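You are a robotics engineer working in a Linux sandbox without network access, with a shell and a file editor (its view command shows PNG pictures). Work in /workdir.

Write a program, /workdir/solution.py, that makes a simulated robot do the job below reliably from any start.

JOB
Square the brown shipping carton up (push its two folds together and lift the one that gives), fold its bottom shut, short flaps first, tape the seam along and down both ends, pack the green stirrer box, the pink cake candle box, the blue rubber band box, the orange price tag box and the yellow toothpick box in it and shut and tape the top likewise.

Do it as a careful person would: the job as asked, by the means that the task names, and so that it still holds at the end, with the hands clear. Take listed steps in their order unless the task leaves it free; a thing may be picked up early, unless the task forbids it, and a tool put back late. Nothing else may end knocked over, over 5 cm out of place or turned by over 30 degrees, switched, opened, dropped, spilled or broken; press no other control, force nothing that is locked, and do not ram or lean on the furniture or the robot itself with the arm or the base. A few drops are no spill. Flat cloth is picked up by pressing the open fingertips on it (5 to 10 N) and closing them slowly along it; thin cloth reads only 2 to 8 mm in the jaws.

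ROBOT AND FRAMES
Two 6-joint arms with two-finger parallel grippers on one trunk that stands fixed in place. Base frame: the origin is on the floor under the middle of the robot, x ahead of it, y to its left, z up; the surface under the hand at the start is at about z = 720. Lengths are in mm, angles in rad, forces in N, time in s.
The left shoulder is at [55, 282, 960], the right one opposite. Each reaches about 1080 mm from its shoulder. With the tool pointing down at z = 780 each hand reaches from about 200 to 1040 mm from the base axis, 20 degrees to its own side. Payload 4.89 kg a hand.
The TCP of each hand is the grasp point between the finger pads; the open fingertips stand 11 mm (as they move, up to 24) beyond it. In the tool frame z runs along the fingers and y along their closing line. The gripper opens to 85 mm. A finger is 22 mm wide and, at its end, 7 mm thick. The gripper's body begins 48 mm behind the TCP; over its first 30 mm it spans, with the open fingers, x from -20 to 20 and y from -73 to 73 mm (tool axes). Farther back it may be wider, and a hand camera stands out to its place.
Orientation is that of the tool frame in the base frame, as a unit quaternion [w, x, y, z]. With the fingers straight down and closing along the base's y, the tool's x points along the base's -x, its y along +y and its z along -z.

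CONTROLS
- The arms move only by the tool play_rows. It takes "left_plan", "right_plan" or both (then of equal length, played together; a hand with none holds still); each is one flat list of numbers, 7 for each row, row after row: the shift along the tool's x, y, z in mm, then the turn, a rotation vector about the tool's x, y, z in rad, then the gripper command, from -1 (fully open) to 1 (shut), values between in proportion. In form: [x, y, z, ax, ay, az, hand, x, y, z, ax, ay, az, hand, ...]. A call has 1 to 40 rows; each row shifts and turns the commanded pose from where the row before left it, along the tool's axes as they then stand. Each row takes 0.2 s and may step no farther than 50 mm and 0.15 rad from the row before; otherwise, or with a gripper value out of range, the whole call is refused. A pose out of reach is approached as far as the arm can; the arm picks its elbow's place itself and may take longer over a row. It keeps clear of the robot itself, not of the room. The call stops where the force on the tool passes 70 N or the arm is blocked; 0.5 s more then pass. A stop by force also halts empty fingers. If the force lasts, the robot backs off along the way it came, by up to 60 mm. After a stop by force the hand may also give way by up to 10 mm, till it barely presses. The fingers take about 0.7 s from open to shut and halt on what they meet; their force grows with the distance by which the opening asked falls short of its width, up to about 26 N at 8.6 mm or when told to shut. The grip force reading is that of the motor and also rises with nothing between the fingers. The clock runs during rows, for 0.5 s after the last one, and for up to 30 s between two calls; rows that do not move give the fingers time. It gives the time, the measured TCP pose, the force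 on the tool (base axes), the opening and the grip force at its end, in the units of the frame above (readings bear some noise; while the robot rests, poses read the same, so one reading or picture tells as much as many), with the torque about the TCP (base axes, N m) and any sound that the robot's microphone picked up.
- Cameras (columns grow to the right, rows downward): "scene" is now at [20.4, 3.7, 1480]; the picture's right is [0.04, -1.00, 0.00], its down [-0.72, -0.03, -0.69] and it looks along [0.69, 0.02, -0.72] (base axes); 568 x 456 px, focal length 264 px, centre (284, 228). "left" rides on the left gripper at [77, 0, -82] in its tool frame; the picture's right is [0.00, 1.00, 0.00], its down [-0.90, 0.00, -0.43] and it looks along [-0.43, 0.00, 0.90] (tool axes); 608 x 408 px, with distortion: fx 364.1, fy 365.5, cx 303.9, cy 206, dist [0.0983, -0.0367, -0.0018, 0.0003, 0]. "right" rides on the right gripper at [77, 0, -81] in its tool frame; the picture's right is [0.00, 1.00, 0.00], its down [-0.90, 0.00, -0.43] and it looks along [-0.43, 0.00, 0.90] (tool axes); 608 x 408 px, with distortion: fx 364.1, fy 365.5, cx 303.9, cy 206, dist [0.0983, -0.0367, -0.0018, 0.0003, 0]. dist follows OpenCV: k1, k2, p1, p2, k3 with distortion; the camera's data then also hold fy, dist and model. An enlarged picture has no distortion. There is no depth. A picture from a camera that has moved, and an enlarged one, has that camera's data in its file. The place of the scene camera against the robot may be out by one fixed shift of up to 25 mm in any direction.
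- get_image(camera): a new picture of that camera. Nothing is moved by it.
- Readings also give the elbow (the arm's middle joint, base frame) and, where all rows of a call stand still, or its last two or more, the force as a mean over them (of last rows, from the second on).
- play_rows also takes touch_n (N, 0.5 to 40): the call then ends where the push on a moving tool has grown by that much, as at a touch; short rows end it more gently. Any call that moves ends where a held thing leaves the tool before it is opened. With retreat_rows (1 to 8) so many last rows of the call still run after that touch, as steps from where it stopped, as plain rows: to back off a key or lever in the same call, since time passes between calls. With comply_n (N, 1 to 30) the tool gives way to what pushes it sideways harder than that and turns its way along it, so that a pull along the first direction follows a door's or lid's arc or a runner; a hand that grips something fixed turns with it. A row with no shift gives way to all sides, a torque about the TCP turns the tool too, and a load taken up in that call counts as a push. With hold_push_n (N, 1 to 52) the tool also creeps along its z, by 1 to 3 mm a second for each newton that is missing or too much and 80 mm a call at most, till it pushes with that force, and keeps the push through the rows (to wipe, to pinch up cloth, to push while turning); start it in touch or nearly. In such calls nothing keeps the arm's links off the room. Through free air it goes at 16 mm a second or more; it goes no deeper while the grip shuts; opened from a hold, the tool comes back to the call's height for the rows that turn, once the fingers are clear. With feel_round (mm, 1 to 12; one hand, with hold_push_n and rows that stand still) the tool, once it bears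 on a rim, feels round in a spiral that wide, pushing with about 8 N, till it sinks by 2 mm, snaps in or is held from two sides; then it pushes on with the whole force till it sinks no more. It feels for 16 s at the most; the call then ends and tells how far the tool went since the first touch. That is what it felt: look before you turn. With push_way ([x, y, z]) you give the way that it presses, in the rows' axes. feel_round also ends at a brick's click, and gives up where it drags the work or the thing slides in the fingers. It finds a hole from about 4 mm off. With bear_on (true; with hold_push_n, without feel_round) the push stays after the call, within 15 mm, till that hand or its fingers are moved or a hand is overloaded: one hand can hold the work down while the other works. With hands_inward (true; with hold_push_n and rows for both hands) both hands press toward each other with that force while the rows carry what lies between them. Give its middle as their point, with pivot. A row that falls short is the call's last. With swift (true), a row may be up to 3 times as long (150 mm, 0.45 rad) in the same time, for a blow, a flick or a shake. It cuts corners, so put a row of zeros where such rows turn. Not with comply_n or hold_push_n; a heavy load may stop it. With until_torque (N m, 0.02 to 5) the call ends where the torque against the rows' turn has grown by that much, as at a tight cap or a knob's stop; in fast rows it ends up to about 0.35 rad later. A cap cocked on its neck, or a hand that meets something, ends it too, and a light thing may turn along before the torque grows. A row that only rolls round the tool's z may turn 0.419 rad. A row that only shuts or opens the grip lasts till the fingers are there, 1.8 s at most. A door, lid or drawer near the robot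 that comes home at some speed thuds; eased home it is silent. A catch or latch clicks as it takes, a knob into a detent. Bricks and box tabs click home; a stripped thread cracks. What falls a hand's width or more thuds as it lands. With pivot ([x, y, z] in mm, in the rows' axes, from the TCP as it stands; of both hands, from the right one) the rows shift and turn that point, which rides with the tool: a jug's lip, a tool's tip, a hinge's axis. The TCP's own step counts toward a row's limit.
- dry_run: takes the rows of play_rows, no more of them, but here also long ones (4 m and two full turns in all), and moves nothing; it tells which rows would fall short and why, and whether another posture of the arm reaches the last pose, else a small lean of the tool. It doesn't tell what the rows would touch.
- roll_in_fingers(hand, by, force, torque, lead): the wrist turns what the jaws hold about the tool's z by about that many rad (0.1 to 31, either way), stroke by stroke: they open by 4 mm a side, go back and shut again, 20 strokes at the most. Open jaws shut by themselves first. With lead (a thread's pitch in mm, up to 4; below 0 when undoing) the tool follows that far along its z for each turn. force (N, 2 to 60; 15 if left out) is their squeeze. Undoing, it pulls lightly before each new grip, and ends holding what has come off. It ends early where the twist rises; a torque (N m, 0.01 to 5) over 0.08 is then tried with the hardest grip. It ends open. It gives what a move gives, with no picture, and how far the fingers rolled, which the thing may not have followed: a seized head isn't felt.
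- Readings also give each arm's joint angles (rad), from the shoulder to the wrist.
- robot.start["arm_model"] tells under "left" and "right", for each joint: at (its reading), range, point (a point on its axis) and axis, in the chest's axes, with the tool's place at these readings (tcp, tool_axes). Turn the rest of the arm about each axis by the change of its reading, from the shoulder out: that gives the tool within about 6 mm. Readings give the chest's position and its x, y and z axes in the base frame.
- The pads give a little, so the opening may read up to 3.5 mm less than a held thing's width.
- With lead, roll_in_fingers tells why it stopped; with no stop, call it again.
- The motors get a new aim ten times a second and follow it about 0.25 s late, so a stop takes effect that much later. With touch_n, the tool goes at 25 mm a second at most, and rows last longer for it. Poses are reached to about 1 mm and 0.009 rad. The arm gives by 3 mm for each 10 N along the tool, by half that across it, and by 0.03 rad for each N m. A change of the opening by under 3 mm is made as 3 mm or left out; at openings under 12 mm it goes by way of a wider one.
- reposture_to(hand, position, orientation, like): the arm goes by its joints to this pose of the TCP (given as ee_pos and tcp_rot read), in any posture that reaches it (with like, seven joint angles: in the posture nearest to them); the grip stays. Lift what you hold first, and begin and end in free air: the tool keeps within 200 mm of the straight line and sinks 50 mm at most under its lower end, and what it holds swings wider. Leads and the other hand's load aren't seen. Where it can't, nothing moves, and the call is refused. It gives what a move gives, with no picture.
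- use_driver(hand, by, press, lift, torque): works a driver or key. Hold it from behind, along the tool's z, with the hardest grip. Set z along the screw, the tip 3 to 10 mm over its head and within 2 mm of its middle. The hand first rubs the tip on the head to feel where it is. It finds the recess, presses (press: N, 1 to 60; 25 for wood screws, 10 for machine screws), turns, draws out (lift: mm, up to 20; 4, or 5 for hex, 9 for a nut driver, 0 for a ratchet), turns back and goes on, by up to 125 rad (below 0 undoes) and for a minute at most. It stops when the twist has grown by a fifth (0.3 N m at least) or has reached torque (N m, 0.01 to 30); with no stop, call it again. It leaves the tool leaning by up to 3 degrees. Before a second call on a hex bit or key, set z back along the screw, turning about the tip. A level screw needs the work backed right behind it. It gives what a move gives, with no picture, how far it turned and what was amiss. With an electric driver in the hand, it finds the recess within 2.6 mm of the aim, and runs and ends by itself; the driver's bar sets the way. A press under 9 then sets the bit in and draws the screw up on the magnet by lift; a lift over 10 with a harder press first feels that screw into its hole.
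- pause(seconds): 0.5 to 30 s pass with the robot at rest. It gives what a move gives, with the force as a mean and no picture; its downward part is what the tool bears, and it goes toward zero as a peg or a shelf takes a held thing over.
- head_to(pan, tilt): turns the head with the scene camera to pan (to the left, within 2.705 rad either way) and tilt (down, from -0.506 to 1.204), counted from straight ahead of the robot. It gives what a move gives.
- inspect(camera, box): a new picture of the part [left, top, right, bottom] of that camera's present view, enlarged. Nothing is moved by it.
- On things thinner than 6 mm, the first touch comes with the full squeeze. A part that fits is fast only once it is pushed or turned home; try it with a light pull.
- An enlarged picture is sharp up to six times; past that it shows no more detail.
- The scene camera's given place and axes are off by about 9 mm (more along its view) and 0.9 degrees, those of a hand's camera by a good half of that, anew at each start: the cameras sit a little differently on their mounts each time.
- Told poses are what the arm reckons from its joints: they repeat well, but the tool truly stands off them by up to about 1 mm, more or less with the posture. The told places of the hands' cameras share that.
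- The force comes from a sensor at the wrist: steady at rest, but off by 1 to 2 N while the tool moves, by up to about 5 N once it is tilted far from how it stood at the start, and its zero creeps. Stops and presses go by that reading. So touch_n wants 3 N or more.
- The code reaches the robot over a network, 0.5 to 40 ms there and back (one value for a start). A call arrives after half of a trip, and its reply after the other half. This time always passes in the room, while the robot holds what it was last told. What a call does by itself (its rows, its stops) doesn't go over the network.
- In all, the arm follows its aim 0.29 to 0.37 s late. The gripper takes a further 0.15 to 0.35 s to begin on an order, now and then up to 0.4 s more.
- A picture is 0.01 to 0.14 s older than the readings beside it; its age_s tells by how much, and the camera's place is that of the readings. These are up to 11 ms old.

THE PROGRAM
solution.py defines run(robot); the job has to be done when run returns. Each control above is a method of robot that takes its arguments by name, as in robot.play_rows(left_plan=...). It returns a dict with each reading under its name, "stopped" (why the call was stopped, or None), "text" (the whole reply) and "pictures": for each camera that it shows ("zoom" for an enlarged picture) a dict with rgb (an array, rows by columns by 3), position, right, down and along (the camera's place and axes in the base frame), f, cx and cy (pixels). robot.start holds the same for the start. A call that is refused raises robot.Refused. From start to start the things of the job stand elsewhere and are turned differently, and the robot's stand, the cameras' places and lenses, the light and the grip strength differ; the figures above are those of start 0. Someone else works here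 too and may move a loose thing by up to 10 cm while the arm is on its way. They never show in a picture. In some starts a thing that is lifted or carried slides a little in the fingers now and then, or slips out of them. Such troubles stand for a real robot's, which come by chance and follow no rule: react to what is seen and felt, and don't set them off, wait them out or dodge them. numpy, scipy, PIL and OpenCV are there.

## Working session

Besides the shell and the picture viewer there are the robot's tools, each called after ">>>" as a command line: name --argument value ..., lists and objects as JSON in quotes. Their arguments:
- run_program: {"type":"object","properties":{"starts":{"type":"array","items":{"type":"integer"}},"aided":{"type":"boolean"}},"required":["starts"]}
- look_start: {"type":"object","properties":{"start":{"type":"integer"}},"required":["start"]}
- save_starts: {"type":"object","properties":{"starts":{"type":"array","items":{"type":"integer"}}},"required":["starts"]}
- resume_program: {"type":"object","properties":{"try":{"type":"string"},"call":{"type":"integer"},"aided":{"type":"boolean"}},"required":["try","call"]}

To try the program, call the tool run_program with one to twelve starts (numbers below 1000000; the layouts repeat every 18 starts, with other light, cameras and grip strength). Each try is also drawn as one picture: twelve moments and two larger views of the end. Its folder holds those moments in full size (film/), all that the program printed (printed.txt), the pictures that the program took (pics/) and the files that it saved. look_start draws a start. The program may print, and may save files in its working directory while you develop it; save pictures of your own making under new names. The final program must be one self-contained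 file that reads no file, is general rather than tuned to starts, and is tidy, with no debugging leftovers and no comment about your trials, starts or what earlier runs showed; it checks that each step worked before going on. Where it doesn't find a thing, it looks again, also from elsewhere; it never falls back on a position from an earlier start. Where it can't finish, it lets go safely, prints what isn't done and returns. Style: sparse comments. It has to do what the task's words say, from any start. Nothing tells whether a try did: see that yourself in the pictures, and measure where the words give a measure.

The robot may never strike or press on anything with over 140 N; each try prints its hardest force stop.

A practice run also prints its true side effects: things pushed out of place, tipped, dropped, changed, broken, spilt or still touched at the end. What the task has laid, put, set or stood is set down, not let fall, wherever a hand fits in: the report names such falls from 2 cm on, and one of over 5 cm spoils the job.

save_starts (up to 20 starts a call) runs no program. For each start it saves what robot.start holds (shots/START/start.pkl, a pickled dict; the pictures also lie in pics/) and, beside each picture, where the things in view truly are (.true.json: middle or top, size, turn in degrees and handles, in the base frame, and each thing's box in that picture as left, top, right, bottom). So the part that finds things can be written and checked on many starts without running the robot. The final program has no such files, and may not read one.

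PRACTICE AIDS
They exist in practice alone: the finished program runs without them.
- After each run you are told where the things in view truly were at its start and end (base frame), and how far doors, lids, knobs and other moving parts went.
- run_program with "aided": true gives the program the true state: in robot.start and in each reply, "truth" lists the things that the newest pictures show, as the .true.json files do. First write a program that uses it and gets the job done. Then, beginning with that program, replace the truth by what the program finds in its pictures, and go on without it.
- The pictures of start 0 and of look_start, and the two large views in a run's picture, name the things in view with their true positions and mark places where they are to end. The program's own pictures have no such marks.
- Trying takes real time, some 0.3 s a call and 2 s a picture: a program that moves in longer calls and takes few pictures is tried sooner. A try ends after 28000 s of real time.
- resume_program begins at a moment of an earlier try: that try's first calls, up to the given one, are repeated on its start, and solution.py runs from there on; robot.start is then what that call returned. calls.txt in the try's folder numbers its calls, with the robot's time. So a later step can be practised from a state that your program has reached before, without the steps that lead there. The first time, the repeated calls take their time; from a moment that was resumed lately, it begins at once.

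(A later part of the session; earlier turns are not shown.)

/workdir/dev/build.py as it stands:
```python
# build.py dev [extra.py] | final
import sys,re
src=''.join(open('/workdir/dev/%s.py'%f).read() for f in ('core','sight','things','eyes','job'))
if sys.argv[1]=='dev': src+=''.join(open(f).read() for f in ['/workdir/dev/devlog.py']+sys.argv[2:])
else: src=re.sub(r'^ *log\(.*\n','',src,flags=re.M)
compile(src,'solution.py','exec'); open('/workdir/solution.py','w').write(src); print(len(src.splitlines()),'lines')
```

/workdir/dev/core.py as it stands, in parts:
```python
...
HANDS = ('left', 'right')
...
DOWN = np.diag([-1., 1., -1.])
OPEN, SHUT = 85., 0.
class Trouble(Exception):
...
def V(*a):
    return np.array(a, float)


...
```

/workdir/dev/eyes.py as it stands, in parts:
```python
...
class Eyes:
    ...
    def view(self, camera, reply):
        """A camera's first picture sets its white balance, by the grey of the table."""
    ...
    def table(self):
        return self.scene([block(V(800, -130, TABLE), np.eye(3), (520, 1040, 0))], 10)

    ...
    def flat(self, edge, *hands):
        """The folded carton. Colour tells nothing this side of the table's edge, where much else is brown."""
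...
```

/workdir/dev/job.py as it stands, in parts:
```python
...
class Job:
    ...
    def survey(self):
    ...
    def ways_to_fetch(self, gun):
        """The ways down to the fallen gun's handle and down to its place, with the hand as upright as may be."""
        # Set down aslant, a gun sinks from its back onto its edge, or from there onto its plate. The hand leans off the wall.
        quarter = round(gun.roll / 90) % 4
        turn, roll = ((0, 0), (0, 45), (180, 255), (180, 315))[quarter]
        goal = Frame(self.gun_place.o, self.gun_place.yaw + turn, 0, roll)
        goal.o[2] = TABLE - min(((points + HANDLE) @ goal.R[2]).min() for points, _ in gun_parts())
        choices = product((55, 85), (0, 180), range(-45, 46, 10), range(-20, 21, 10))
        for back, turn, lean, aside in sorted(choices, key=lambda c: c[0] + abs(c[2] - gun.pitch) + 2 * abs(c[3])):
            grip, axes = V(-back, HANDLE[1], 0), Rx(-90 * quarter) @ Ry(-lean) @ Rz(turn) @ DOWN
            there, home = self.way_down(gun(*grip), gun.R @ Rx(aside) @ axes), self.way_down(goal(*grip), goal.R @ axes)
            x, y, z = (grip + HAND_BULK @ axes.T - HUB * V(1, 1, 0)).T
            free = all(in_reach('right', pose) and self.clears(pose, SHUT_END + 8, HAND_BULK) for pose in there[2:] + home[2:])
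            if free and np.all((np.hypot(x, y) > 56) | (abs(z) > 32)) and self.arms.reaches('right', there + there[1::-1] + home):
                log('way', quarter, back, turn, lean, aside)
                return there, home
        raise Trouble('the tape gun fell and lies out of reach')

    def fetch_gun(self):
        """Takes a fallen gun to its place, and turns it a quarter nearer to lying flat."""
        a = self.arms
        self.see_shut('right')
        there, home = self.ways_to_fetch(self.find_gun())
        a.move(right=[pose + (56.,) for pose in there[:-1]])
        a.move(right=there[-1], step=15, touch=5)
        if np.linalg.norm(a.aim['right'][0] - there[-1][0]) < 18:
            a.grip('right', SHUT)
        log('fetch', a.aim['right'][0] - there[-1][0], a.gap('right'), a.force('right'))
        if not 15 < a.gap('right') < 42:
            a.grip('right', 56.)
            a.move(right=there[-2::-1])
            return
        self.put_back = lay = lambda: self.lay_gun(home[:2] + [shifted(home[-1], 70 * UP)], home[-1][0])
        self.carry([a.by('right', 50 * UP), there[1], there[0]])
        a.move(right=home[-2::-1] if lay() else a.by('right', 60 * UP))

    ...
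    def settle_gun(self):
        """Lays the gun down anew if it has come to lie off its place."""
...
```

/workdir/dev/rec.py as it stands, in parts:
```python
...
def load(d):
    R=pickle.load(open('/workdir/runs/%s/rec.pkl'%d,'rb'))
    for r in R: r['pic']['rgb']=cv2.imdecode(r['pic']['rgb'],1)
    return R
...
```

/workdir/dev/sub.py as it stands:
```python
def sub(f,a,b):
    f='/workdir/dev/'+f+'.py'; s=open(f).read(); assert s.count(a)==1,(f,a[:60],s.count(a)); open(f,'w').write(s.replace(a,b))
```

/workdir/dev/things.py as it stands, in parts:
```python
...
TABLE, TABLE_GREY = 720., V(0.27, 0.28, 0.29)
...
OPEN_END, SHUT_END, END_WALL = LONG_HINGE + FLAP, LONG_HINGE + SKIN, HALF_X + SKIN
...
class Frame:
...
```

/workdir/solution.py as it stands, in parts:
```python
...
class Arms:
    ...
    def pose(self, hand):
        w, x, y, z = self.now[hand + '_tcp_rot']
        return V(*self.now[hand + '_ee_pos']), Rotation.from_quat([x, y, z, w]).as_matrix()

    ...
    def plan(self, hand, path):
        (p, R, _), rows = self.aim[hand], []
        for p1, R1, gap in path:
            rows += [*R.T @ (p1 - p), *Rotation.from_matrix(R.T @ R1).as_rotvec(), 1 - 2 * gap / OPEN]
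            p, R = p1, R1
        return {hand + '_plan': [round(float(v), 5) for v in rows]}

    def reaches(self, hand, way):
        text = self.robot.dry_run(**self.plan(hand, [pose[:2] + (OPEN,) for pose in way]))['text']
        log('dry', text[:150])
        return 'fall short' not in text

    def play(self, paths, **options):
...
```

```bash
cd /workdir && cat > dev/mk7242.py <<'E'
# probe for resuming 067_start7242 after the drop: job state rebuilt from that try's survey pictures
import glob,json,sys
from PIL import Image
log=lambda *a:print(*a)
exec(''.join(open('/workdir/dev/%s.py'%f).read() for f in ('core','sight','things','eyes','job')))
d='067_start7242'
def P(f):
    j=json.load(open(f[:-4]+'.json')); j=j.get('camera',j); j['rgb']=np.array(Image.open(f).convert('RGB'))
    for k in ('position','right','down','along'): j[k]=np.array(j[k])
    return {'pictures':{'x':j}}
files=sorted(glob.glob('/workdir/runs/%s/pics/*.png'%d))[3:]
class R:
    def head_to(s,**k): pass
    def get_image(s,**k): return P(files.pop(0))
    inspect=get_image
class A:
    aim={h:(V(660,0,1000),DOWN,OPEN) for h in HANDS}
    def rest(s,*a): pass
    def move(s,*a,**k): pass
Arms=lambda r:A()
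job=Job(R()); job.survey(); e=job.eyes
gun=e.gun(e.view('right',P(glob.glob('/workdir/runs/%s/pics/112_*.png'%d)[0]))); print(gun.o,gun.yaw)
S=dict(fix={c:v.tolist() for c,v in e.fix.items()},gain={c:np.array(v).tolist() for c,v in e.gain.items()},edge=float(job.edge),lane=float(job.lane),gun=[*map(float,gun.o),float(gun.yaw)],box=[*map(float,job.spot),0.])
open('/tmp/res.py','w').write('S=%r\n'%S+'''
NOTES=False
def MAIN(robot):
    job=Job(robot); e=job.eyes
    for c in e.fix: e.fix[c][:]=S['fix'][c]; e.gain[c]=np.array(S['gain'][c])
    job.edge,job.lane=S['edge'],S['lane']; job.gun=job.gun_place=Frame(S['gun'][:3],S['gun'][3]); job.box=Frame((*S['box'][:2],TABLE+OPEN_END),S['box'][2])
    job.settle_gun(); e.table(); print('settled')
''')
E
python3 dev/mk7242.py | cut -c1-250; head -c 900 /tmp/res.py
```

```text
rough {'left': array([740., 228.,   6.]), 'right': array([ 700., -312.,    3.])}
calibrated [ 7.50704051e+02  2.10936655e+02  3.73667018e+00  7.04982282e+02
 -3.20532936e+02  2.64473060e+00  1.07550738e+00 -3.37893138e+00
  1.71807108e+01 -2.23163792e+00  1.41517284e+01  4.32600325e+00
  2.27396664e+00 -2.00197176e+00 -4.64169576e+00 -5.52129732e-01
  2.18865957e+00  7.13431544e-01  1.49139222e-01 -4.63490586e-01
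 -7.77335738e+00  9.38722244e-01  2.35503680e+00  7.17072340e+00] [71.18055556 93.10344828 93.41085271 77.01149425 90.99099099 79.88505747
 66.27906977 76.31578947]
survey 546.0 -64.74771155385054 (array([ 758.3432072 , -472.42148019,  749.        ]), np.float64(8.174919948803193))
[ 760.09263117 -473.02143217  749.        ] 9.457000414240014
S={'fix': {'scene': [1.0755073750277195, -3.3789313826948626, 17.180710779826324, -2.2316379212980975, 14.151728430985631, 4.326003254055024], 'left': [2.2739666434112005, -2.0019717597303623, -4.641695756163468, -0.5521297319025529, 2.1886595693019486, 0.7134315444650143], 'right': [0.14913922163723653, -0.4634905858590254, -7.773357377679325, 0.938722244051327, 2.3550367997145414, 7.170723404158349]}, 'gain': {'scene': [0.9890908836829476, 1.0278002117028162, 1.04522968814281], 'left': [0.9583427097507973, 0.9393046744280537, 0.9702833357663243], 'right': [0.9029507385008961, 0.917959035162352, 0.9493249000801544]}, 'edge': 546.0, 'lane': -64.74771155385054, 'gun': [760.0926311742937, -473.0214321697009, 749.0, 9.457000414240014], 'box': [686.0, -64.74771155385054, 0.0]}

NOTES=False
def MAIN(robot):
    job=Job(robot); e=job.eyes
    for c in e.fix: e.fix[c][:]=S['fix'][c]; e.gain[c]=
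```

```bash
cd /workdir && cat > /tmp/ed.py <<'E'
exec(open('/workdir/dev/sub.py').read())
sub('job','''        # Set down aslant, a gun sinks from its back onto its edge, or from there onto its plate. The hand leans off the wall.
        quarter = round(gun.roll / 90) % 4
        turn, roll = ((0, 0), (0, 45), (180, 255), (180, 315))[quarter]
''','''        quarter = round(gun.roll / 90) % 4
        if quarter == 2:
            raise Trouble('the tape gun fell and lies upside down')
        # A gun that stood on edge is set down aslant and sinks onto its plate. The hand leans off the wall.
        turn, roll = {0: (0, 0), 1: (0, 45), 3: (180, 315)}[quarter]
''')
sub('job','''"""Takes a fallen gun to its place, and turns it a quarter nearer to lying flat."""''','''"""Takes a fallen gun back to its place and lays it flat."""''')
E
python3 /tmp/ed.py && python3 dev/build.py dev /tmp/res.py
```

```text
1734 lines
```

>>> resume_program --try "067_start7242" --call 149 --aided true

```text
start 7242: the program ran to its end; ended at 258 s after 25 calls; force stops 0; side effects: none; picture: runs/078_start7242/film.png
truly, at the start (base frame, mm): brown shipping carton middle [703.0, -7.0, 722.0], turned -96.0 degrees; green stirrer box middle [615.0, 234.0, 747.0], turned 109.0 degrees; brown shipping carton inside top [659.0, -2.0, 793.0], turned -96.0 degrees; pink cake candle box middle [697.0, 256.0, 745.0], turned -86.0 degrees; blue rubber band box middle [747.0, -319.0, 749.0], turned -90.0 degrees; orange price tag box middle [774.0, 188.0, 746.0], turned 87.0 degrees; yellow toothpick box middle [657.0, -324.0, 747.0], turned -84.0 degrees; short goods board middle [705.0, -321.0, 726.0], turned -87.0 degrees; brown shipping carton back wall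 middle [687.0, -146.0, 731.0], turned to 178.0 degrees (shut 90.0, open 0.0); brown shipping carton back top flap middle [773.0, -156.0, 731.0], turned to 0.0 degrees (shut 90.0, open 0.0); brown shipping carton back bottom flap middle [601.0, -136.0, 731.0], turned to 0.0 degrees (shut 90.0, open 0.0); long goods board middle [752.0, 211.0, 730.0], turned -86.0 degrees; rubber ball middle [877.0, 219.0, 754.0], turned -86.0 degrees; red tape gun middle [760.0, -473.0, 749.0], turned 10.0 degrees; shipping carton leaflet middle [996.0, -116.0, 853.0], turned -85.0 degrees; brown shipping carton front top flap middle [789.0, -17.0, 722.0], turned to 0.0 degrees (shut 90.0, open 0.0)
truly, at the end (base frame, mm): brown shipping carton middle [640.0, 67.0, 841.0], turned -154.0 degrees; green stirrer box middle [615.0, 234.0, 747.0], turned 109.0 degrees; brown shipping carton inside top [671.0, 2.0, 886.0], turned -154.0 degrees; pink cake candle box middle [697.0, 256.0, 745.0], turned -86.0 degrees; blue rubber band box middle [739.0, -339.0, 749.0], turned -91.0 degrees; orange price tag box middle [774.0, 188.0, 746.0], turned 87.0 degrees; yellow toothpick box middle [625.0, -331.0, 747.0], turned -36.0 degrees; brown shipping carton front bottom flap middle [655.0, 35.0, 892.0], turned to 90.3 degrees (shut 90.0, open 0.0); brown shipping carton left bottom flap middle [731.0, 33.0, 888.0], turned to 90.0 degrees (shut 90.0, open 0.0); brown shipping carton back bottom flap middle [680.0, -33.0, 892.0], turned to 90.2 degrees (shut 90.0, open 0.0); brown shipping carton right bottom flap middle [604.0, -31.0, 888.0], turned to 90.0 degrees (shut 90.0, open 0.0); brown shipping carton left wall middle [764.0, 47.0, 841.0], turned to 87.2 degrees (shut 90.0, open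 0.0); brown shipping carton back wall middle [696.0, -65.0, 841.0], turned to 92.8 degrees (shut 90.0, open 0.0); brown shipping carton right wall middle [571.0, -45.0, 841.0], turned to 87.2 degrees (shut 90.0, open 0.0); brown shipping carton front top flap middle [640.0, 66.0, 755.0], turned to 1.4 degrees (shut 90.0, open 0.0); brown shipping carton left top flap middle [764.0, 47.0, 759.0], turned to 0.0 degrees (shut 90.0, open 0.0)
truly, parts that move: brown shipping carton back wall turns from 90 (shut) to 0 (open) degrees: 178 at the start, 92.8 to 178 on the way, 92.8 at the end; brown shipping carton back top flap turns from 90 (shut) to 0 (open) degrees: 0 at the start, 0 to 0 on the way, 0 at the end; brown shipping carton back bottom flap turns from 90 (shut) to 0 (open) degrees: 0 at the start, 0 to 90.2 on the way, 90.2 at the end; brown shipping carton front top flap turns from 90 (shut) to 0 (open) degrees: 0 at the start, 0 to 1.9 on the way, 1.4 at the end; brown shipping carton front bottom flap turns from 90 (shut) to 0 (open) degrees: 90.3 at the start, 90.3 to 90.3 on the way, 90.3 at the end; brown shipping carton right bottom flap turns from 90 (shut) to 0 (open) degrees: 90 at the start, 90 to 90 on the way, 90 at the end; brown shipping carton left bottom flap turns from 90 (shut) to 0 (open) degrees: 90 at the start, 90 to 90 on the way, 90 at the end; brown shipping carton right wall turns from 90 (shut) to 0 (open) degrees: 87.2 at the start, 87.2 to 87.2 on the way, 87.2 at the end
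ution.py", line 1209, in see_gun
    self.fetch_gun()
    ~~~~~~~~~~~~~~^^
  File "solution.py", line 1269, in fetch_gun
    there, home = self.ways_to_fetch(self.find_gun())
                  ~~~~~~~~~~~~~~~~~~^^^^^^^^^^^^^^^^^
  File "solution.py", line 1263, in ways_to_fetch
    raise Trouble('the tape gun fell and lies out of reach')
<run_path>.Trouble: the tape gun fell and lies out of reach
```

```bash
cd /workdir && head -12 runs/078_start7242/log.txt | cut -c1-200; ls runs/078_start7242/pics; python3 - <<'E'
from PIL import Image
import glob
fs=sorted(glob.glob('/workdir/runs/078_start7242/pics/*_right.png'))[-4:]
m=Image.new('RGB',(1216,816))
for i,f in enumerate(fs): m.paste(Image.open(f),(608*(i%2),408*(i//2)))
m.resize((1000,671)).save('/tmp/m.png')
E
```

```text
240 carton [678.2 -62.4   3.1  -2. ] 0.28
240 carton [667.5   4.6  25.1  -2.8] 0.67
240 dry every row is in reach
244 dry every row is in reach
248 fallen gun 2184 [ 828.1   -7.4  746.8 -137.6   -0.3    0.1] [93.5 80.8]
248 dry every row is in reach
254 dry every row is in reach
258 fallen gun 2136 [ 827.6   -9.6  747.6 -137.6   -0.4    3.4] [70.4 85.6]
Traceback (most recent call last):
  File "solution.py", line 1723, in run
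    try: MAIN(Spy(robot))
         ~~~~^^^^^^^^^^^^
183_scene.json
183_scene.png
186_right.json
186_right.png
189_right.json
189_right.png
194_right.json
194_right.png
198_right.json
198_right.png
202_right.json
202_right.png
207_right.json
207_right.png
```

View /tmp/m.png

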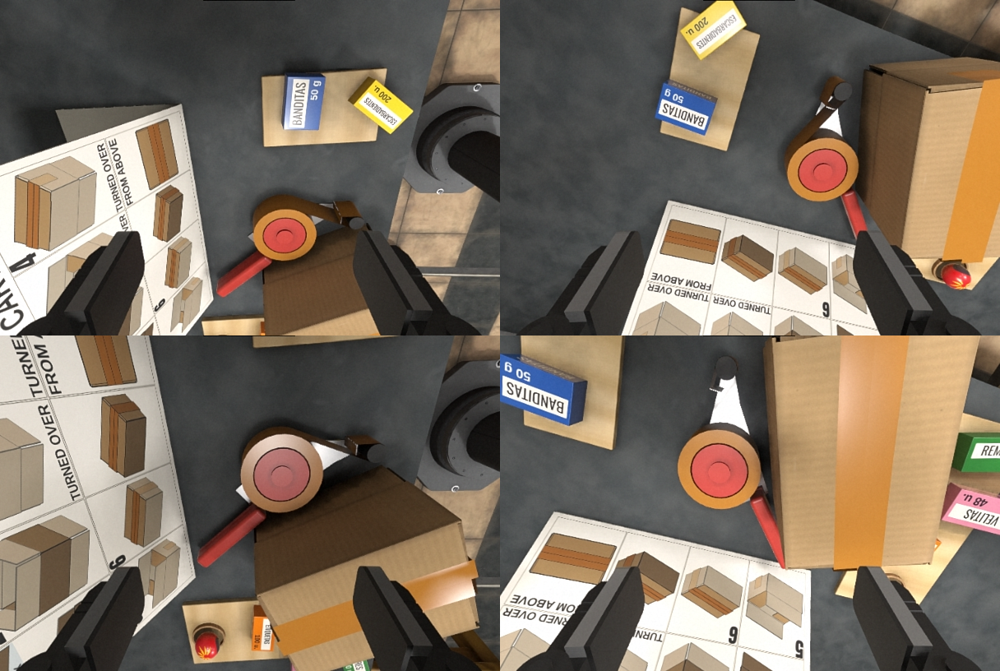

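```bash
cd /workdir && cat > /tmp/ed.py <<'E'
exec(open('/workdir/dev/sub.py').read())
sub('core','''        text = self.robot.dry_run(**self.plan(hand, [pose[:2] + (OPEN,) for pose in way]))['text']
        log('dry', text[:150])
        return 'fall short' not in text
''','''        return 'fall short' not in self.robot.dry_run(**self.plan(hand, [pose[:2] + (OPEN,) for pose in way]))['text']
''')
E
python3 /tmp/ed.py && python3 dev/build.py final && python3 -m pyflakes solution.py 2>/dev/null; cp solution.py dev/old/final_e.py; diff dev/old/final_d.py dev/old/final_e.py | grep -c '^[<>]'; awk 'length>130' solution.py | wc -l; grep -n "log(\|note(" solution.py; sed -n 125,235p dev/eyes.py
```

```text
1631 lines
209
0
198:        self.warmth = np.log((rgb[..., 0] + 0.015) / (rgb[..., 2] + 0.015))
        rim = (above.cover('rim')[:, abs(ys + 130) < 400].mean(1) > 0.75) & (xs < behind)
        return xs[rim].max() + Map.CELL / 2 if rim.any() else None

    def flat(self, edge, *hands):
        """The folded carton. Colour tells nothing this side of the table's edge, where much else is brown."""
        near = hands and self.hands(*hands)
        above = Map(near[0] if near else self.table(), TABLE + 10)
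        x = above.rectangle((above.cover('wood') - 0.5) * (above.places[..., 0] > edge), (2 * OPEN_END, 350), 45)
        views = near or [self.scene(flat_model(x), 50)]
        x, share = fit(flat_model, search(flat_model, x, views, 18, 6), (5, 5, 3), views)
        log('flat', x, share)
        if share > 0.52:
            return Frame((x[0], x[1], TABLE), x[2])

    def carton(self, model, guess, more, hands=()):
        """The carton's figures; more holds first guesses of those after the yaw."""
        start = V(*guess.o[:2], guess.yaw, *more)
        near = hands and self.hands(*hands)
        for span, turn, step in ((27, 9, 3.), (120, 30, 6.)):
            views = near or [self.scene(model(start), span)]
            x = search(model, start, views, span, turn, step)
            x, share = fit(model, x, (6, 6, 3, 5, 8, 8)[:len(x)], views, reaches=(6, 4, 3, 2, 1.5))
            log('carton', x, share)
            if share > (0.4 if hands else 0.66):
                return x

    def goods_at(self, name, size, x, views, span, turn):
        """Fits a box near x; returns how well it shows, and its figures."""
        model = goods_model(size)
        x = search(model, x, views, span, turn, 2.)
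        x, share = fit(model, x, (5, 5, 5, 0.3, 0.7, 0.1), views, reaches=(3, 3, 2, 1.5), within=1.2)
        middle, axes, half = model(x)[0]
        top = middle + (grid(np.linspace(-0.9, 0.9, 15), np.linspace(-0.85, 0.85, 9), [1]) * half) @ axes.T
        coloured = max(view.share(view.mask(name, glare), top) * (1 - glare / 2) for view in views for glare in (0, 0.55))
        label = max(view.share(np.uint8((view.hsv[..., 1] < 0.25) & (view.hsv[..., 2] > 0.45)), top) for view in views)
        return share * min(1, coloured / 0.16) * min(1, coloured + label + 0.3) * (1 if label > 0.1 else 0.75), x

    def goods_near(self, name, thing, size, view):
        worth, x = self.goods_at(name, size, (*thing.o[:2], thing.yaw, thing.o[2], thing.pitch, 0), [view], 16, 12)
        log(name, 'near', x, worth)
        if worth > 0.65:
            return Frame((x[0], x[1], x[3]), x[2], x[4]), size
        return self.goods(name, [view], [thing.o[2] - size[2] / 2], size != GOODS[name])

    def goods(self, name, views, levels=(BOARD_TOP, TABLE), fallen=False, enough=0.55):
        """Looks for a box that rests at one of these levels; returns its frame and its size in that frame."""
        a, b, c = GOODS[name]
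        best = enough, None, None
        for size, level in product(((a, b, c), (a, c, b), (b, c, a))[:3 if fallen else 1], levels):
            tried = []
            for middle, yaw, length, width in (extent(view, pixels, level + 0.75 * size[2])
                                               for view in views for pixels in view.blobs(name, level + size[2], 300)[:3]):
                if 0.5 * size[0] < length < a + 55 and all(np.linalg.norm(middle - t) > 20 for t in tried) and best[0] < 0.88:
                    tried.append(middle)
                    for turn in (0, 90)[:2 if width > 0.7 * length else 1]:
                        start = *middle[:2], yaw + turn, level + size[2] / 2, 0, 0
                        worth, x = self.goods_at(name, size, start, views, 18, 36)
                        worth -= 0.05 * (size[1] != b) + 0.13 * (level in (TABLE, BOARD_TOP) and level != self.floor(middle))
                        log(name, size, x, worth)
                        best = max(best, (worth, x, size), key=lambda found: found[0])
        _, x, size = best
        return size and (Frame((x[0], x[1], x[3]), x[2], x[4]), size)

    def room(self, thing, size, view):
        """Where along the box the fingers keep farthest off its neighbours."""
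        taken = cv2.morphologyEx(np.max([view.mask(c) for c in (*GOODS, 'red')], 0), cv2.MORPH_CLOSE, np.ones((9, 9), np.uint8))
        beside, most = size[1] / 2 + np.arange(8, 25, 4), min(size[0] / 2 - 16, 68 - size[0] / 2)
        fingers = lambda x: thing.o + grid(x + np.arange(-14, 15, 4), np.r_[beside, -beside], [size[2] / 2 - 6]) @ thing.R.T
        return min(np.linspace(-most, most, 7), key=lambda x: view.share(taken, fingers(x)) + 0.001 * abs(x))

    def held(self, name, size, hand, usual):
        """Where a held box sits: its middle in the tool's axes, and how far it is turned between the fingers."""
        view, = self.hands(hand)
        p, R = self.arms.pose(hand)
        mask = cv2.medianBlur(view.mask(name), 7)
        patches = [c for c in cv2.findContours(mask, cv2.RETR_EXTERNAL, cv2.CHAIN_APPROX_NONE)[0]
                   if cv2.contourArea(c) > 500 and abs(c[..., 0].mean() - view.centre[0]) < 90]
        hull = cv2.convexHull(np.vstack(patches))[:, 0] if patches else np.zeros((1, 2))
        sides = zip(hull, np.roll(hull, 1, 0))
        rim = np.vstack([np.linspace(a, b, int(np.linalg.norm(b - a) / 8) + 1, False) for a, b in sides])
        rim = rim[view.inside(rim, 4)]
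        if len(rim) < 30:
            return usual
        rim = view.rays(rim) @ view.axes

        def misses(x):
            points = (corners([block(p + R @ x[:3], R @ Ry(x[3]), size)]) - view.eye) @ view.axes
            return (rim @ ConvexHull(points[:, :2] / points[:, 2:]).equations.T).max(1) * view.focal[0] / 3

        x = solve(misses, usual, usual, V(4, 1, 3, 3))
        log('held', usual, x - usual, np.median(abs(misses(x))), np.mean(abs(misses(x)) < 1))
        return x * V(1, 0, 1, 1) if np.mean(abs(misses(x)) < 1) > 0.7 else usual

    def gun(self, view):
        """By its red handle and the red hub of its roll."""
        patches = view.blobs('red', GUN_MIDDLE, 1200)
        handles = [e for e in (extent(view, p, GUN_MIDDLE) for p in patches) if 110 < e[2] < 185 and e[3] < 65]
        hubs = [e for e in (extent(view, p, GUN_MIDDLE + HUB[2]) for p in patches) if 55 < e[3] and e[2] < 85]
        for handle, along, _, _ in handles:
            for hub, _, _, _ in hubs:
                seen, known = (hub - handle)[:2], (HUB - HANDLE)[:2]
                yaw = wrap(np.degrees(np.arctan2(*seen[::-1]) - np.arctan2(*known[::-1])), 360)
                if abs(np.linalg.norm(seen) - np.linalg.norm(known)) < 14 and abs(wrap(yaw - along)) < 10:
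                    return Frame((hub + handle - Rz(yaw) @ (HUB + HANDLE)) / 2, yaw)

    def fallen_gun(self, views):
        """The gun in any pose: the lowest one whose drawing agrees with the colours in all of the views."""
        parts, ink = gun_parts(), {None: 1, 'tape': 2, 'red': 3}
        outline = np.vstack([points for points, _ in parts])
        masks = [np.maximum(2 * view.mask('tape', 0.45), 3 * view.mask('red', 0.45))[::2, ::2] for view in views]
        gain = np.array([[0, 0, 0, 0], [0, 0, -0.4, -1], [-0.4, 0, 0.4, -0.4], [-1, 0, -1, 1]])  # drawn, seen
```

>>> run_program --starts '[10008,10027,10046,10065,10084,10103,10122,10141,10160,10179,10198,10217]'

```text
start 10008: the program ran to its end; ended at 609 s after 385 calls; force stops 0; side effects: none; picture: runs/079_start10008/film.png
truly, at the start (base frame, mm): brown shipping carton middle [739.0, 10.0, 722.0], turned -96.0 degrees; green stirrer box middle [625.0, 222.0, 747.0], turned -92.0 degrees; brown shipping carton inside top [695.0, 14.0, 793.0], turned -96.0 degrees; pink cake candle box middle [710.0, 222.0, 745.0], turned -86.0 degrees; blue rubber band box middle [755.0, -306.0, 749.0], turned -96.0 degrees; orange price tag box middle [792.0, 222.0, 746.0], turned -93.0 degrees; yellow toothpick box middle [665.0, -302.0, 747.0], turned -90.0 degrees; short goods board middle [713.0, -304.0, 726.0], turned -93.0 degrees; brown shipping carton right bottom flap middle [640.0, -156.0, 724.0], turned to -0.0 degrees (shut 90.0, open 0.0); brown shipping carton right wall middle [722.0, -165.0, 724.0], turned to 2.0 degrees (shut 90.0, open 0.0); red tape gun middle [758.0, -478.0, 749.0], turned 8.0 degrees; brown shipping carton back bottom flap middle [640.0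, -121.0, 731.0], turned to 0.0 degrees (shut 90.0, open 0.0); long goods board middle [750.0, 222.0, 730.0], turned -90.0 degrees; brown shipping carton back wall middle [726.0, -129.0, 731.0], turned to 178.0 degrees (shut 90.0, open 0.0); brown shipping carton right top flap middle [804.0, -172.0, 724.0], turned to -0.0 degrees (shut 90.0, open 0.0); brown shipping carton back top flap middle [812.0, -138.0, 731.0], turned to 0.0 degrees (shut 90.0, open 0.0)
truly, at the end (base frame, mm): brown shipping carton middle [694.0, 21.0, 772.0], turned -5.0 degrees; green stirrer box middle [739.0, -55.0, 742.0], turned -94.0 degrees; brown shipping carton front top flap middle [690.0, -15.0, 823.0], turned to 90.3 degrees (shut 90.0, open 0.0); long goods board middle [750.0, 222.0, 730.0], turned -90.0 degrees; red tape gun middle [763.0, -495.0, 749.0], turned -7.0 degrees; brown shipping carton left top flap middle [620.0, -44.0, 819.0], turned to 90.0 degrees (shut 90.0, open 0.0); brown shipping carton right top flap middle [761.0, -59.0, 819.0], turned to 90.0 degrees (shut 90.0, open 0.0); brown shipping carton back top flap middle [691.0, -88.0, 823.0], turned to 90.2 degrees (shut 90.0, open 0.0); rubber ball middle [875.0, 222.0, 754.0], turned -90.0 degrees; brown shipping carton left wall middle [584.0, -42.0, 772.0], turned to 87.3 degrees (shut 90.0, open 0.0); brown shipping carton right wall middle [797.0, -61.0, 772.0], turned to 87.3 degrees (shut 90.0, open 0.0); short goods board middle [713.0, -304.0, 726.0], turned -93.0 degrees; brown shipping carton left bottom flap middle [620.0, -44.0, 725.0], turned to 89.7 degrees (shut 90.0, open 0.0); brown shipping carton back wall middle [687.0, -123.0, 772.0], turned to 92.7 degrees (shut 90.0, open 0.0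)
truly, parts that move: brown shipping carton right bottom flap turns from 90 (shut) to 0 (open) degrees: -0 at the start, -0 to 92.3 on the way, 89.7 at the end; brown shipping carton right wall turns from 90 (shut) to 0 (open) degrees: 2 at the start, 2 to 134.6 on the way, 87.3 at the end; brown shipping carton back bottom flap turns from 90 (shut) to 0 (open) degrees: 0 at the start, 0 to 90.4 on the way, 90 at the end; brown shipping carton back wall turns from 90 (shut) to 0 (open) degrees: 178 at the start, 45.4 to 178 on the way, 92.7 at the end; brown shipping carton right top flap turns from 90 (shut) to 0 (open) degrees: -0 at the start, -0 to 92.4 on the way, 90 at the end; brown shipping carton back top flap turns from 90 (shut) to 0 (open) degrees: 0 at the start, -95.5 to 90.3 on the way, 90.2 at the end; brown shipping carton left bottom flap turns from 90 (shut) to 0 (open) degrees: 0 at the start, 0 to 93.5 on the way, 89.7 at the end; brown shipping carton left wall turns from 90 (shut) to 0 (open) degrees: 2 at the start, 2 to 134.6 on the way, 87.3 at the end
The carton is packed, shut and taped.

start 10027: the program ran to its end; ended at 601 s after 383 calls; force stops 0; side effects: none; picture: runs/079_start10027/film.png
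truly, at the start (base frame, mm): brown shipping carton middle [808.0, -48.0, 722.0], turned -91.0 degrees; green stirrer box middle [722.0, 189.0, 747.0], turned -95.0 degrees; brown shipping carton inside top [764.0, -47.0, 793.0], turned -91.0 degrees; pink cake candle box middle [807.0, 184.0, 745.0], turned -89.0 degrees; blue rubber band box middle [836.0, -373.0, 749.0], turned -100.0 degrees; orange price tag box middle [950.0, 115.0, 746.0], turned 2.0 degrees; yellow toothpick box middle [747.0, -362.0, 747.0], turned -94.0 degrees; long goods board middle [846.0, 181.0, 730.0], turned -93.0 degrees; brown shipping carton left bottom flap middle [727.0, -11.0, 728.0], turned to 0.0 degrees (shut 90.0, open 0.0); rubber ball middle [971.0, 174.0, 754.0], turned -93.0 degrees; brown shipping carton left wall middle [809.0, -13.0, 728.0], turned to 2.0 degrees (shut 90.0, open 0.0); brown shipping carton right bottom flap middle [723.0, -222.0, 724.0], turned to -0.0 degrees (shut 90.0, open 0.0); brown shipping carton back bottom flap middle [719.0, -186.0, 731.0], turned to 0.0 degrees (shut 90.0, open 0.0); brown shipping carton front bottom flap middle [722.0, -47.0, 722.0], turned to 0.0 degrees (shut 90.0, open 0.0); short goods board middle [795.0, -368.0, 726.0], turned -97.0 degrees; brown shipping carton left top flap middle [892.0, -15.0, 728.0], turned to 0.0 degrees (shut 90.0, open 0.0)
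truly, at the end (base frame, mm): brown shipping carton middle [754.0, -33.0, 772.0], turned -5.0 degrees; brown shipping carton front top flap middle [752.0, -68.0, 823.0], turned to 90.3 degrees (shut 90.0, open 0.0); red tape gun middle [846.0, -528.0, 749.0], turned -8.0 degrees; brown shipping carton left top flap middle [681.0, -98.0, 819.0], turned to 90.0 degrees (shut 90.0, open 0.0); long goods board middle [846.0, 181.0, 730.0], turned -93.0 degrees; brown shipping carton right top flap middle [823.0, -112.0, 819.0], turned to 90.0 degrees (shut 90.0, open 0.0); brown shipping carton back top flap middle [752.0, -141.0, 823.0], turned to 90.2 degrees (shut 90.0, open 0.0); brown shipping carton front bottom flap middle [752.0, -68.0, 722.0], turned to 90.0 degrees (shut 90.0, open 0.0); short goods board middle [795.0, -368.0, 726.0], turned -97.0 degrees; brown shipping carton left wall middle [645.0, -96.0, 772.0], turned to 87.3 degrees (shut 90.0, open 0.0); brown shipping carton right wall middle [858.0, -113.0, 772.0], turned to 87.3 degrees (shut 90.0, open 0.0); rubber ball middle [971.0, 174.0, 754.0], turned -93.0 degrees; brown shipping carton back wall middle [749.0, -177.0, 772.0], turned to 92.7 degrees (shut 90.0, open 0.0)
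truly, parts that move: brown shipping carton left bottom flap turns from 90 (shut) to 0 (open) degrees: 0 at the start, 0 to 91.1 on the way, 89.7 at the end; brown shipping carton left wall turns from 90 (shut) to 0 (open) degrees: 2 at the start, 2 to 134.6 on the way, 87.3 at the end; brown shipping carton right bottom flap turns from 90 (shut) to 0 (open) degrees: -0 at the start, -0 to 91 on the way, 89.7 at the end; brown shipping carton back bottom flap turns from 90 (shut) to 0 (open) degrees: 0 at the start, 0 to 90.4 on the way, 90 at the end; brown shipping carton front bottom flap turns from 90 (shut) to 0 (open) degrees: 0 at the start, -0.5 to 90.3 on the way, 90 at the end; brown shipping carton left top flap turns from 90 (shut) to 0 (open) degrees: 0 at the start, 0 to 90 on the way, 90 at the end; brown shipping carton right wall turns from 90 (shut) to 0 (open) degrees: 2 at the start, 2 to 134.6 on the way, 87.3 at the end; brown shipping carton back wall turns from 90 (shut) to 0 (open) degrees: 178 at the start, 45.4 to 178 on the way, 92.7 at the end
The carton is packed, shut and taped.

start 10046: the program ran to its end; ended at 634 s after 402 calls; force stops 0; side effects: none; picture: runs/079_start10046/film.png
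truly, at the start (base frame, mm): brown shipping carton middle [763.0, 9.0, 722.0], turned -90.0 degrees; green stirrer box middle [623.0, 222.0, 747.0], turned -94.0 degrees; brown shipping carton inside top [718.0, 9.0, 793.0], turned -90.0 degrees; pink cake candle box middle [708.0, 219.0, 745.0], turned -88.0 degrees; blue rubber band box middle [718.0, -304.0, 749.0], turned -91.0 degrees; orange price tag box middle [862.0, 269.0, 746.0], turned 177.0 degrees; yellow toothpick box middle [628.0, -307.0, 747.0], turned -85.0 degrees; long goods board middle [748.0, 217.0, 730.0], turned -92.0 degrees; brown shipping carton back bottom flap middle [676.0, -131.0, 731.0], turned to 0.0 degrees (shut 90.0, open 0.0); short goods board middle [676.0, -306.0, 726.0], turned -88.0 degrees; brown shipping carton left bottom flap middle [680.0, 45.0, 728.0], turned to 0.0 degrees (shut 90.0, open 0.0); brown shipping carton front bottom flap middle [676.0, 9.0, 722.0], turned to 0.0 degrees (shut 90.0, open 0.0); brown shipping carton back wall middle [762.0, -131.0, 731.0], turned to 178.0 degrees (shut 90.0, open 0.0); brown shipping carton left wall middle [763.0, 44.0, 728.0], turned to 2.0 degrees (shut 90.0, open 0.0); rubber ball middle [873.0, 212.0, 754.0], turned -92.0 degrees; brown shipping carton back top flap middle [849.0, -131.0, 731.0], turned to 0.0 degrees (shut 90.0, open 0.0)
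truly, at the end (base frame, mm): brown shipping carton middle [693.0, 17.0, 772.0], turned -3.0 degrees; brown shipping carton front top flap middle [691.0, -18.0, 823.0], turned to 90.3 degrees (shut 90.0, open 0.0); long goods board middle [748.0, 217.0, 730.0], turned -92.0 degrees; red tape gun middle [768.0, -488.0, 749.0], turned -6.0 degrees; brown shipping carton left top flap middle [621.0, -49.0, 819.0], turned to 89.9 degrees (shut 90.0, open 0.0); brown shipping carton right top flap middle [763.0, -60.0, 819.0], turned to 89.9 degrees (shut 90.0, open 0.0); rubber ball middle [873.0, 212.0, 754.0], turned -92.0 degrees; brown shipping carton back top flap middle [694.0, -91.0, 823.0], turned to 90.2 degrees (shut 90.0, open 0.0); brown shipping carton left wall middle [586.0, -49.0, 772.0], turned to 87.3 degrees (shut 90.0, open 0.0); brown shipping carton right wall middle [799.0, -60.0, 772.0], turned to 87.3 degrees (shut 90.0, open 0.0); short goods board middle [676.0, -306.0, 726.0], turned -88.0 degrees; brown shipping carton left bottom flap middle [621.0, -49.0, 725.0], turned to 89.7 degrees (shut 90.0, open 0.0); brown shipping carton back wall middle [692.0, -126.0, 772.0], turned to 92.7 degrees (shut 90.0, open 0.0)
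truly, parts that move: brown shipping carton back bottom flap turns from 90 (shut) to 0 (open) degrees: 0 at the start, 0 to 90.4 on the way, 90 at the end; brown shipping carton left bottom flap turns from 90 (shut) to 0 (open) degrees: 0 at the start, 0 to 92.7 on the way, 89.7 at the end; brown shipping carton front bottom flap turns from 90 (shut) to 0 (open) degrees: 0 at the start, 0 to 90.3 on the way, 90 at the end; brown shipping carton back wall turns from 90 (shut) to 0 (open) degrees: 178 at the start, 45.5 to 178 on the way, 92.7 at the end; brown shipping carton left wall turns from 90 (shut) to 0 (open) degrees: 2 at the start, 2 to 134.5 on the way, 87.3 at the end; brown shipping carton back top flap turns from 90 (shut) to 0 (open) degrees: 0 at the start, -96.8 to 90.3 on the way, 90.2 at the end; brown shipping carton right bottom flap turns from 90 (shut) to 0 (open) degrees: -0 at the start, -0 to 91.6 on the way, 89.7 at the end; brown shipping carton left top flap turns from 90 (shut) to 0 (open) degrees: 0 at the start, 0 to 90 on the way, 89.9 at the end
The carton is packed, shut and taped.

start 10065: the program ran to its end; ended at 646 s after 398 calls; force stops 0; side effects: none; picture: runs/079_start10065/film.png
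truly, at the start (base frame, mm): brown shipping carton middle [736.0, 7.0, 722.0], turned -92.0 degrees; green stirrer box middle [618.0, 225.0, 747.0], turned -96.0 degrees; brown shipping carton inside top [691.0, 8.0, 793.0], turned -92.0 degrees; pink cake candle box middle [702.0, 219.0, 745.0], turned -90.0 degrees; blue rubber band box middle [711.0, -306.0, 749.0], turned -87.0 degrees; orange price tag box middle [809.0, 297.0, 744.0], turned -56.0 degrees; yellow toothpick box middle [622.0, -316.0, 747.0], turned -81.0 degrees; brown shipping carton back bottom flap middle [645.0, -131.0, 731.0], turned to 0.0 degrees (shut 90.0, open 0.0); long goods board middle [742.0, 217.0, 730.0], turned -94.0 degrees; brown shipping carton left bottom flap middle [654.0, 44.0, 728.0], turned to 0.0 degrees (shut 90.0, open 0.0); brown shipping carton back wall middle [731.0, -133.0, 731.0], turned to 178.0 degrees (shut 90.0, open 0.0); short goods board middle [670.0, -311.0, 726.0], turned -84.0 degrees; brown shipping carton front bottom flap middle [649.0, 9.0, 722.0], turned to 0.0 degrees (shut 90.0, open 0.0); brown shipping carton left wall middle [737.0, 42.0, 728.0], turned to 2.0 degrees (shut 90.0, open 0.0); rubber ball middle [867.0, 208.0, 754.0], turned -94.0 degrees; brown shipping carton back top flap middle [818.0, -136.0, 731.0], turned to 0.0 degrees (shut 90.0, open 0.0)
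truly, at the end (base frame, mm): brown shipping carton middle [691.0, 14.0, 772.0], turned -2.0 degrees; brown shipping carton front top flap middle [690.0, -22.0, 823.0], turned to 90.3 degrees (shut 90.0, open 0.0); long goods board middle [742.0, 217.0, 730.0], turned -94.0 degrees; red tape gun middle [759.0, -491.0, 749.0], turned -6.0 degrees; brown shipping carton left top flap middle [621.0, -54.0, 819.0], turned to 90.0 degrees (shut 90.0, open 0.0); brown shipping carton right top flap middle [763.0, -62.0, 819.0], turned to 90.0 degrees (shut 90.0, open 0.0); rubber ball middle [867.0, 208.0, 754.0], turned -94.0 degrees; brown shipping carton back top flap middle [693.0, -94.0, 823.0], turned to 90.2 degrees (shut 90.0, open 0.0); brown shipping carton left wall middle [585.0, -54.0, 772.0], turned to 87.3 degrees (shut 90.0, open 0.0); short goods board middle [670.0, -311.0, 726.0], turned -84.0 degrees; brown shipping carton right wall middle [798.0, -62.0, 772.0], turned to 87.3 degrees (shut 90.0, open 0.0); brown shipping carton left bottom flap middle [621.0, -54.0, 725.0], turned to 89.7 degrees (shut 90.0, open 0.0); brown shipping carton back wall middle [692.0, -130.0, 772.0], turned to 92.7 degrees (shut 90.0, open 0.0)
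truly, parts that move: brown shipping carton back bottom flap turns from 90 (shut) to 0 (open) degrees: 0 at the start, 0 to 90.4 on the way, 90 at the end; brown shipping carton left bottom flap turns from 90 (shut) to 0 (open) degrees: 0 at the start, 0 to 93 on the way, 89.7 at the end; brown shipping carton back wall turns from 90 (shut) to 0 (open) degrees: 178 at the start, 45.6 to 178 on the way, 92.7 at the end; brown shipping carton front bottom flap turns from 90 (shut) to 0 (open) degrees: 0 at the start, 0 to 90.3 on the way, 90 at the end; brown shipping carton left wall turns from 90 (shut) to 0 (open) degrees: 2 at the start, 2 to 134.4 on the way, 87.3 at the end; brown shipping carton back top flap turns from 90 (shut) to 0 (open) degrees: 0 at the start, -95.8 to 90.3 on the way, 90.2 at the end; brown shipping carton right bottom flap turns from 90 (shut) to 0 (open) degrees: -0 at the start, -0 to 91.5 on the way, 89.7 at the end; brown shipping carton right wall turns from 90 (shut) to 0 (open) degrees: 2 at the start, 2 to 134.4 on the way, 87.3 at the end
The carton is packed, shut and taped.

start 10084: the program ran to its end; ended at 649 s after 408 calls; force stops 0; side effects: none; picture: runs/079_start10084/film.png
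truly, at the start (base frame, mm): brown shipping carton middle [849.0, -99.0, 722.0], turned -93.0 degrees; green stirrer box middle [709.0, 123.0, 747.0], turned -94.0 degrees; brown shipping carton inside top [805.0, -96.0, 793.0], turned -93.0 degrees; pink cake candle box middle [794.0, 120.0, 745.0], turned -88.0 degrees; blue rubber band box middle [828.0, -400.0, 749.0], turned -95.0 degrees; orange price tag box middle [875.0, 71.0, 746.0], turned -115.0 degrees; yellow toothpick box middle [739.0, -396.0, 747.0], turned -89.0 degrees; short goods board middle [787.0, -398.0, 726.0], turned -92.0 degrees; long goods board middle [834.0, 118.0, 730.0], turned -92.0 degrees; brown shipping carton right bottom flap middle [756.0, -269.0, 724.0], turned to -0.0 degrees (shut 90.0, open 0.0); red tape gun middle [849.0, -576.0, 749.0], turned 4.0 degrees; brown shipping carton back bottom flap middle [754.0, -234.0, 731.0], turned to 0.0 degrees (shut 90.0, open 0.0); brown shipping carton left bottom flap middle [769.0, -59.0, 728.0], turned to 0.0 degrees (shut 90.0, open 0.0); brown shipping carton right wall middle [839.0, -274.0, 724.0], turned to 2.0 degrees (shut 90.0, open 0.0); brown shipping carton back wall middle [841.0, -239.0, 731.0], turned to 178.0 degrees (shut 90.0, open 0.0); brown shipping carton front bottom flap middle [763.0, -94.0, 722.0], turned to 0.0 degrees (shut 90.0, open 0.0)
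truly, at the end (base frame, mm): brown shipping carton middle [751.0, -45.0, 772.0], turned -3.0 degrees; green stirrer box middle [799.0, -119.0, 742.0], turned -93.0 degrees; brown shipping carton front top flap middle [749.0, -81.0, 823.0], turned to 90.3 degrees (shut 90.0, open 0.0); long goods board middle [834.0, 118.0, 730.0], turned -92.0 degrees; red tape gun middle [859.0, -589.0, 749.0], turned -7.0 degrees; brown shipping carton left top flap middle [679.0, -111.0, 819.0], turned to 90.0 degrees (shut 90.0, open 0.0); brown shipping carton right top flap middle [821.0, -123.0, 819.0], turned to 90.0 degrees (shut 90.0, open 0.0); brown shipping carton back top flap middle [751.0, -153.0, 823.0], turned to 90.2 degrees (shut 90.0, open 0.0); brown shipping carton front bottom flap middle [749.0, -81.0, 722.0], turned to 90.0 degrees (shut 90.0, open 0.0); rubber ball middle [959.0, 114.0, 754.0], turned -92.0 degrees; brown shipping carton left wall middle [643.0, -111.0, 772.0], turned to 87.3 degrees (shut 90.0, open 0.0); short goods board middle [787.0, -398.0, 726.0], turned -92.0 degrees; brown shipping carton right wall middle [856.0, -123.0, 772.0], turned to 87.3 degrees (shut 90.0, open 0.0); brown shipping carton left bottom flap middle [679.0, -111.0, 725.0], turned to 89.7 degrees (shut 90.0, open 0.0); brown shipping carton back wall middle [749.0, -189.0, 772.0], turned to 92.7 degrees (shut 90.0, open 0.0)
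truly, parts that move: brown shipping carton right bottom flap turns from 90 (shut) to 0 (open) degrees: -0 at the start, -0 to 92.2 on the way, 89.7 at the end; brown shipping carton back bottom flap turns from 90 (shut) to 0 (open) degrees: 0 at the start, 0 to 90.4 on the way, 90 at the end; brown shipping carton left bottom flap turns from 90 (shut) to 0 (open) degrees: 0 at the start, 0 to 93.8 on the way, 89.7 at the end; brown shipping carton right wall turns from 90 (shut) to 0 (open) degrees: 2 at the start, 2 to 88.9 on the way, 87.3 at the end; brown shipping carton back wall turns from 90 (shut) to 0 (open) degrees: 178 at the start, 45.2 to 178 on the way, 92.7 at the end; brown shipping carton front bottom flap turns from 90 (shut) to 0 (open) degrees: 0 at the start, 0 to 90.3 on the way, 90 at the end; brown shipping carton left wall turns from 90 (shut) to 0 (open) degrees: 2 at the start, 2 to 134.8 on the way, 87.3 at the end; brown shipping carton right top flap turns from 90 (shut) to 0 (open) degrees: -0 at the start, -0 to 90.4 on the way, 90 at the end
The carton is packed, shut and taped.

start 10103: the program ran to its end; ended at 602 s after 386 calls; force stops 0; side effects: none; picture: runs/079_start10103/film.png
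truly, at the start (base frame, mm): brown shipping carton middle [754.0, 24.0, 722.0], turned -88.0 degrees; green stirrer box middle [675.0, 222.0, 747.0], turned -92.0 degrees; brown shipping carton inside top [710.0, 22.0, 793.0], turned -88.0 degrees; pink cake candle box middle [760.0, 222.0, 745.0], turned -86.0 degrees; blue rubber band box middle [753.0, -305.0, 749.0], turned -96.0 degrees; orange price tag box middle [842.0, 222.0, 746.0], turned -93.0 degrees; yellow toothpick box middle [663.0, -301.0, 747.0], turned -90.0 degrees; brown shipping carton back bottom flap middle [672.0, -119.0, 731.0], turned to 0.0 degrees (shut 90.0, open 0.0); short goods board middle [711.0, -303.0, 726.0], turned -93.0 degrees; long goods board middle [800.0, 222.0, 730.0], turned -90.0 degrees; brown shipping carton left bottom flap middle [671.0, 56.0, 728.0], turned to 0.0 degrees (shut 90.0, open 0.0); brown shipping carton back wall middle [759.0, -116.0, 731.0], turned to 178.0 degrees (shut 90.0, open 0.0); brown shipping carton front bottom flap middle [668.0, 21.0, 722.0], turned to 0.0 degrees (shut 90.0, open 0.0); brown shipping carton left wall middle [753.0, 59.0, 728.0], turned to 2.0 degrees (shut 90.0, open 0.0); rubber ball middle [925.0, 222.0, 754.0], turned -90.0 degrees; brown shipping carton left top flap middle [835.0, 62.0, 728.0], turned to 0.0 degrees (shut 90.0, open 0.0)
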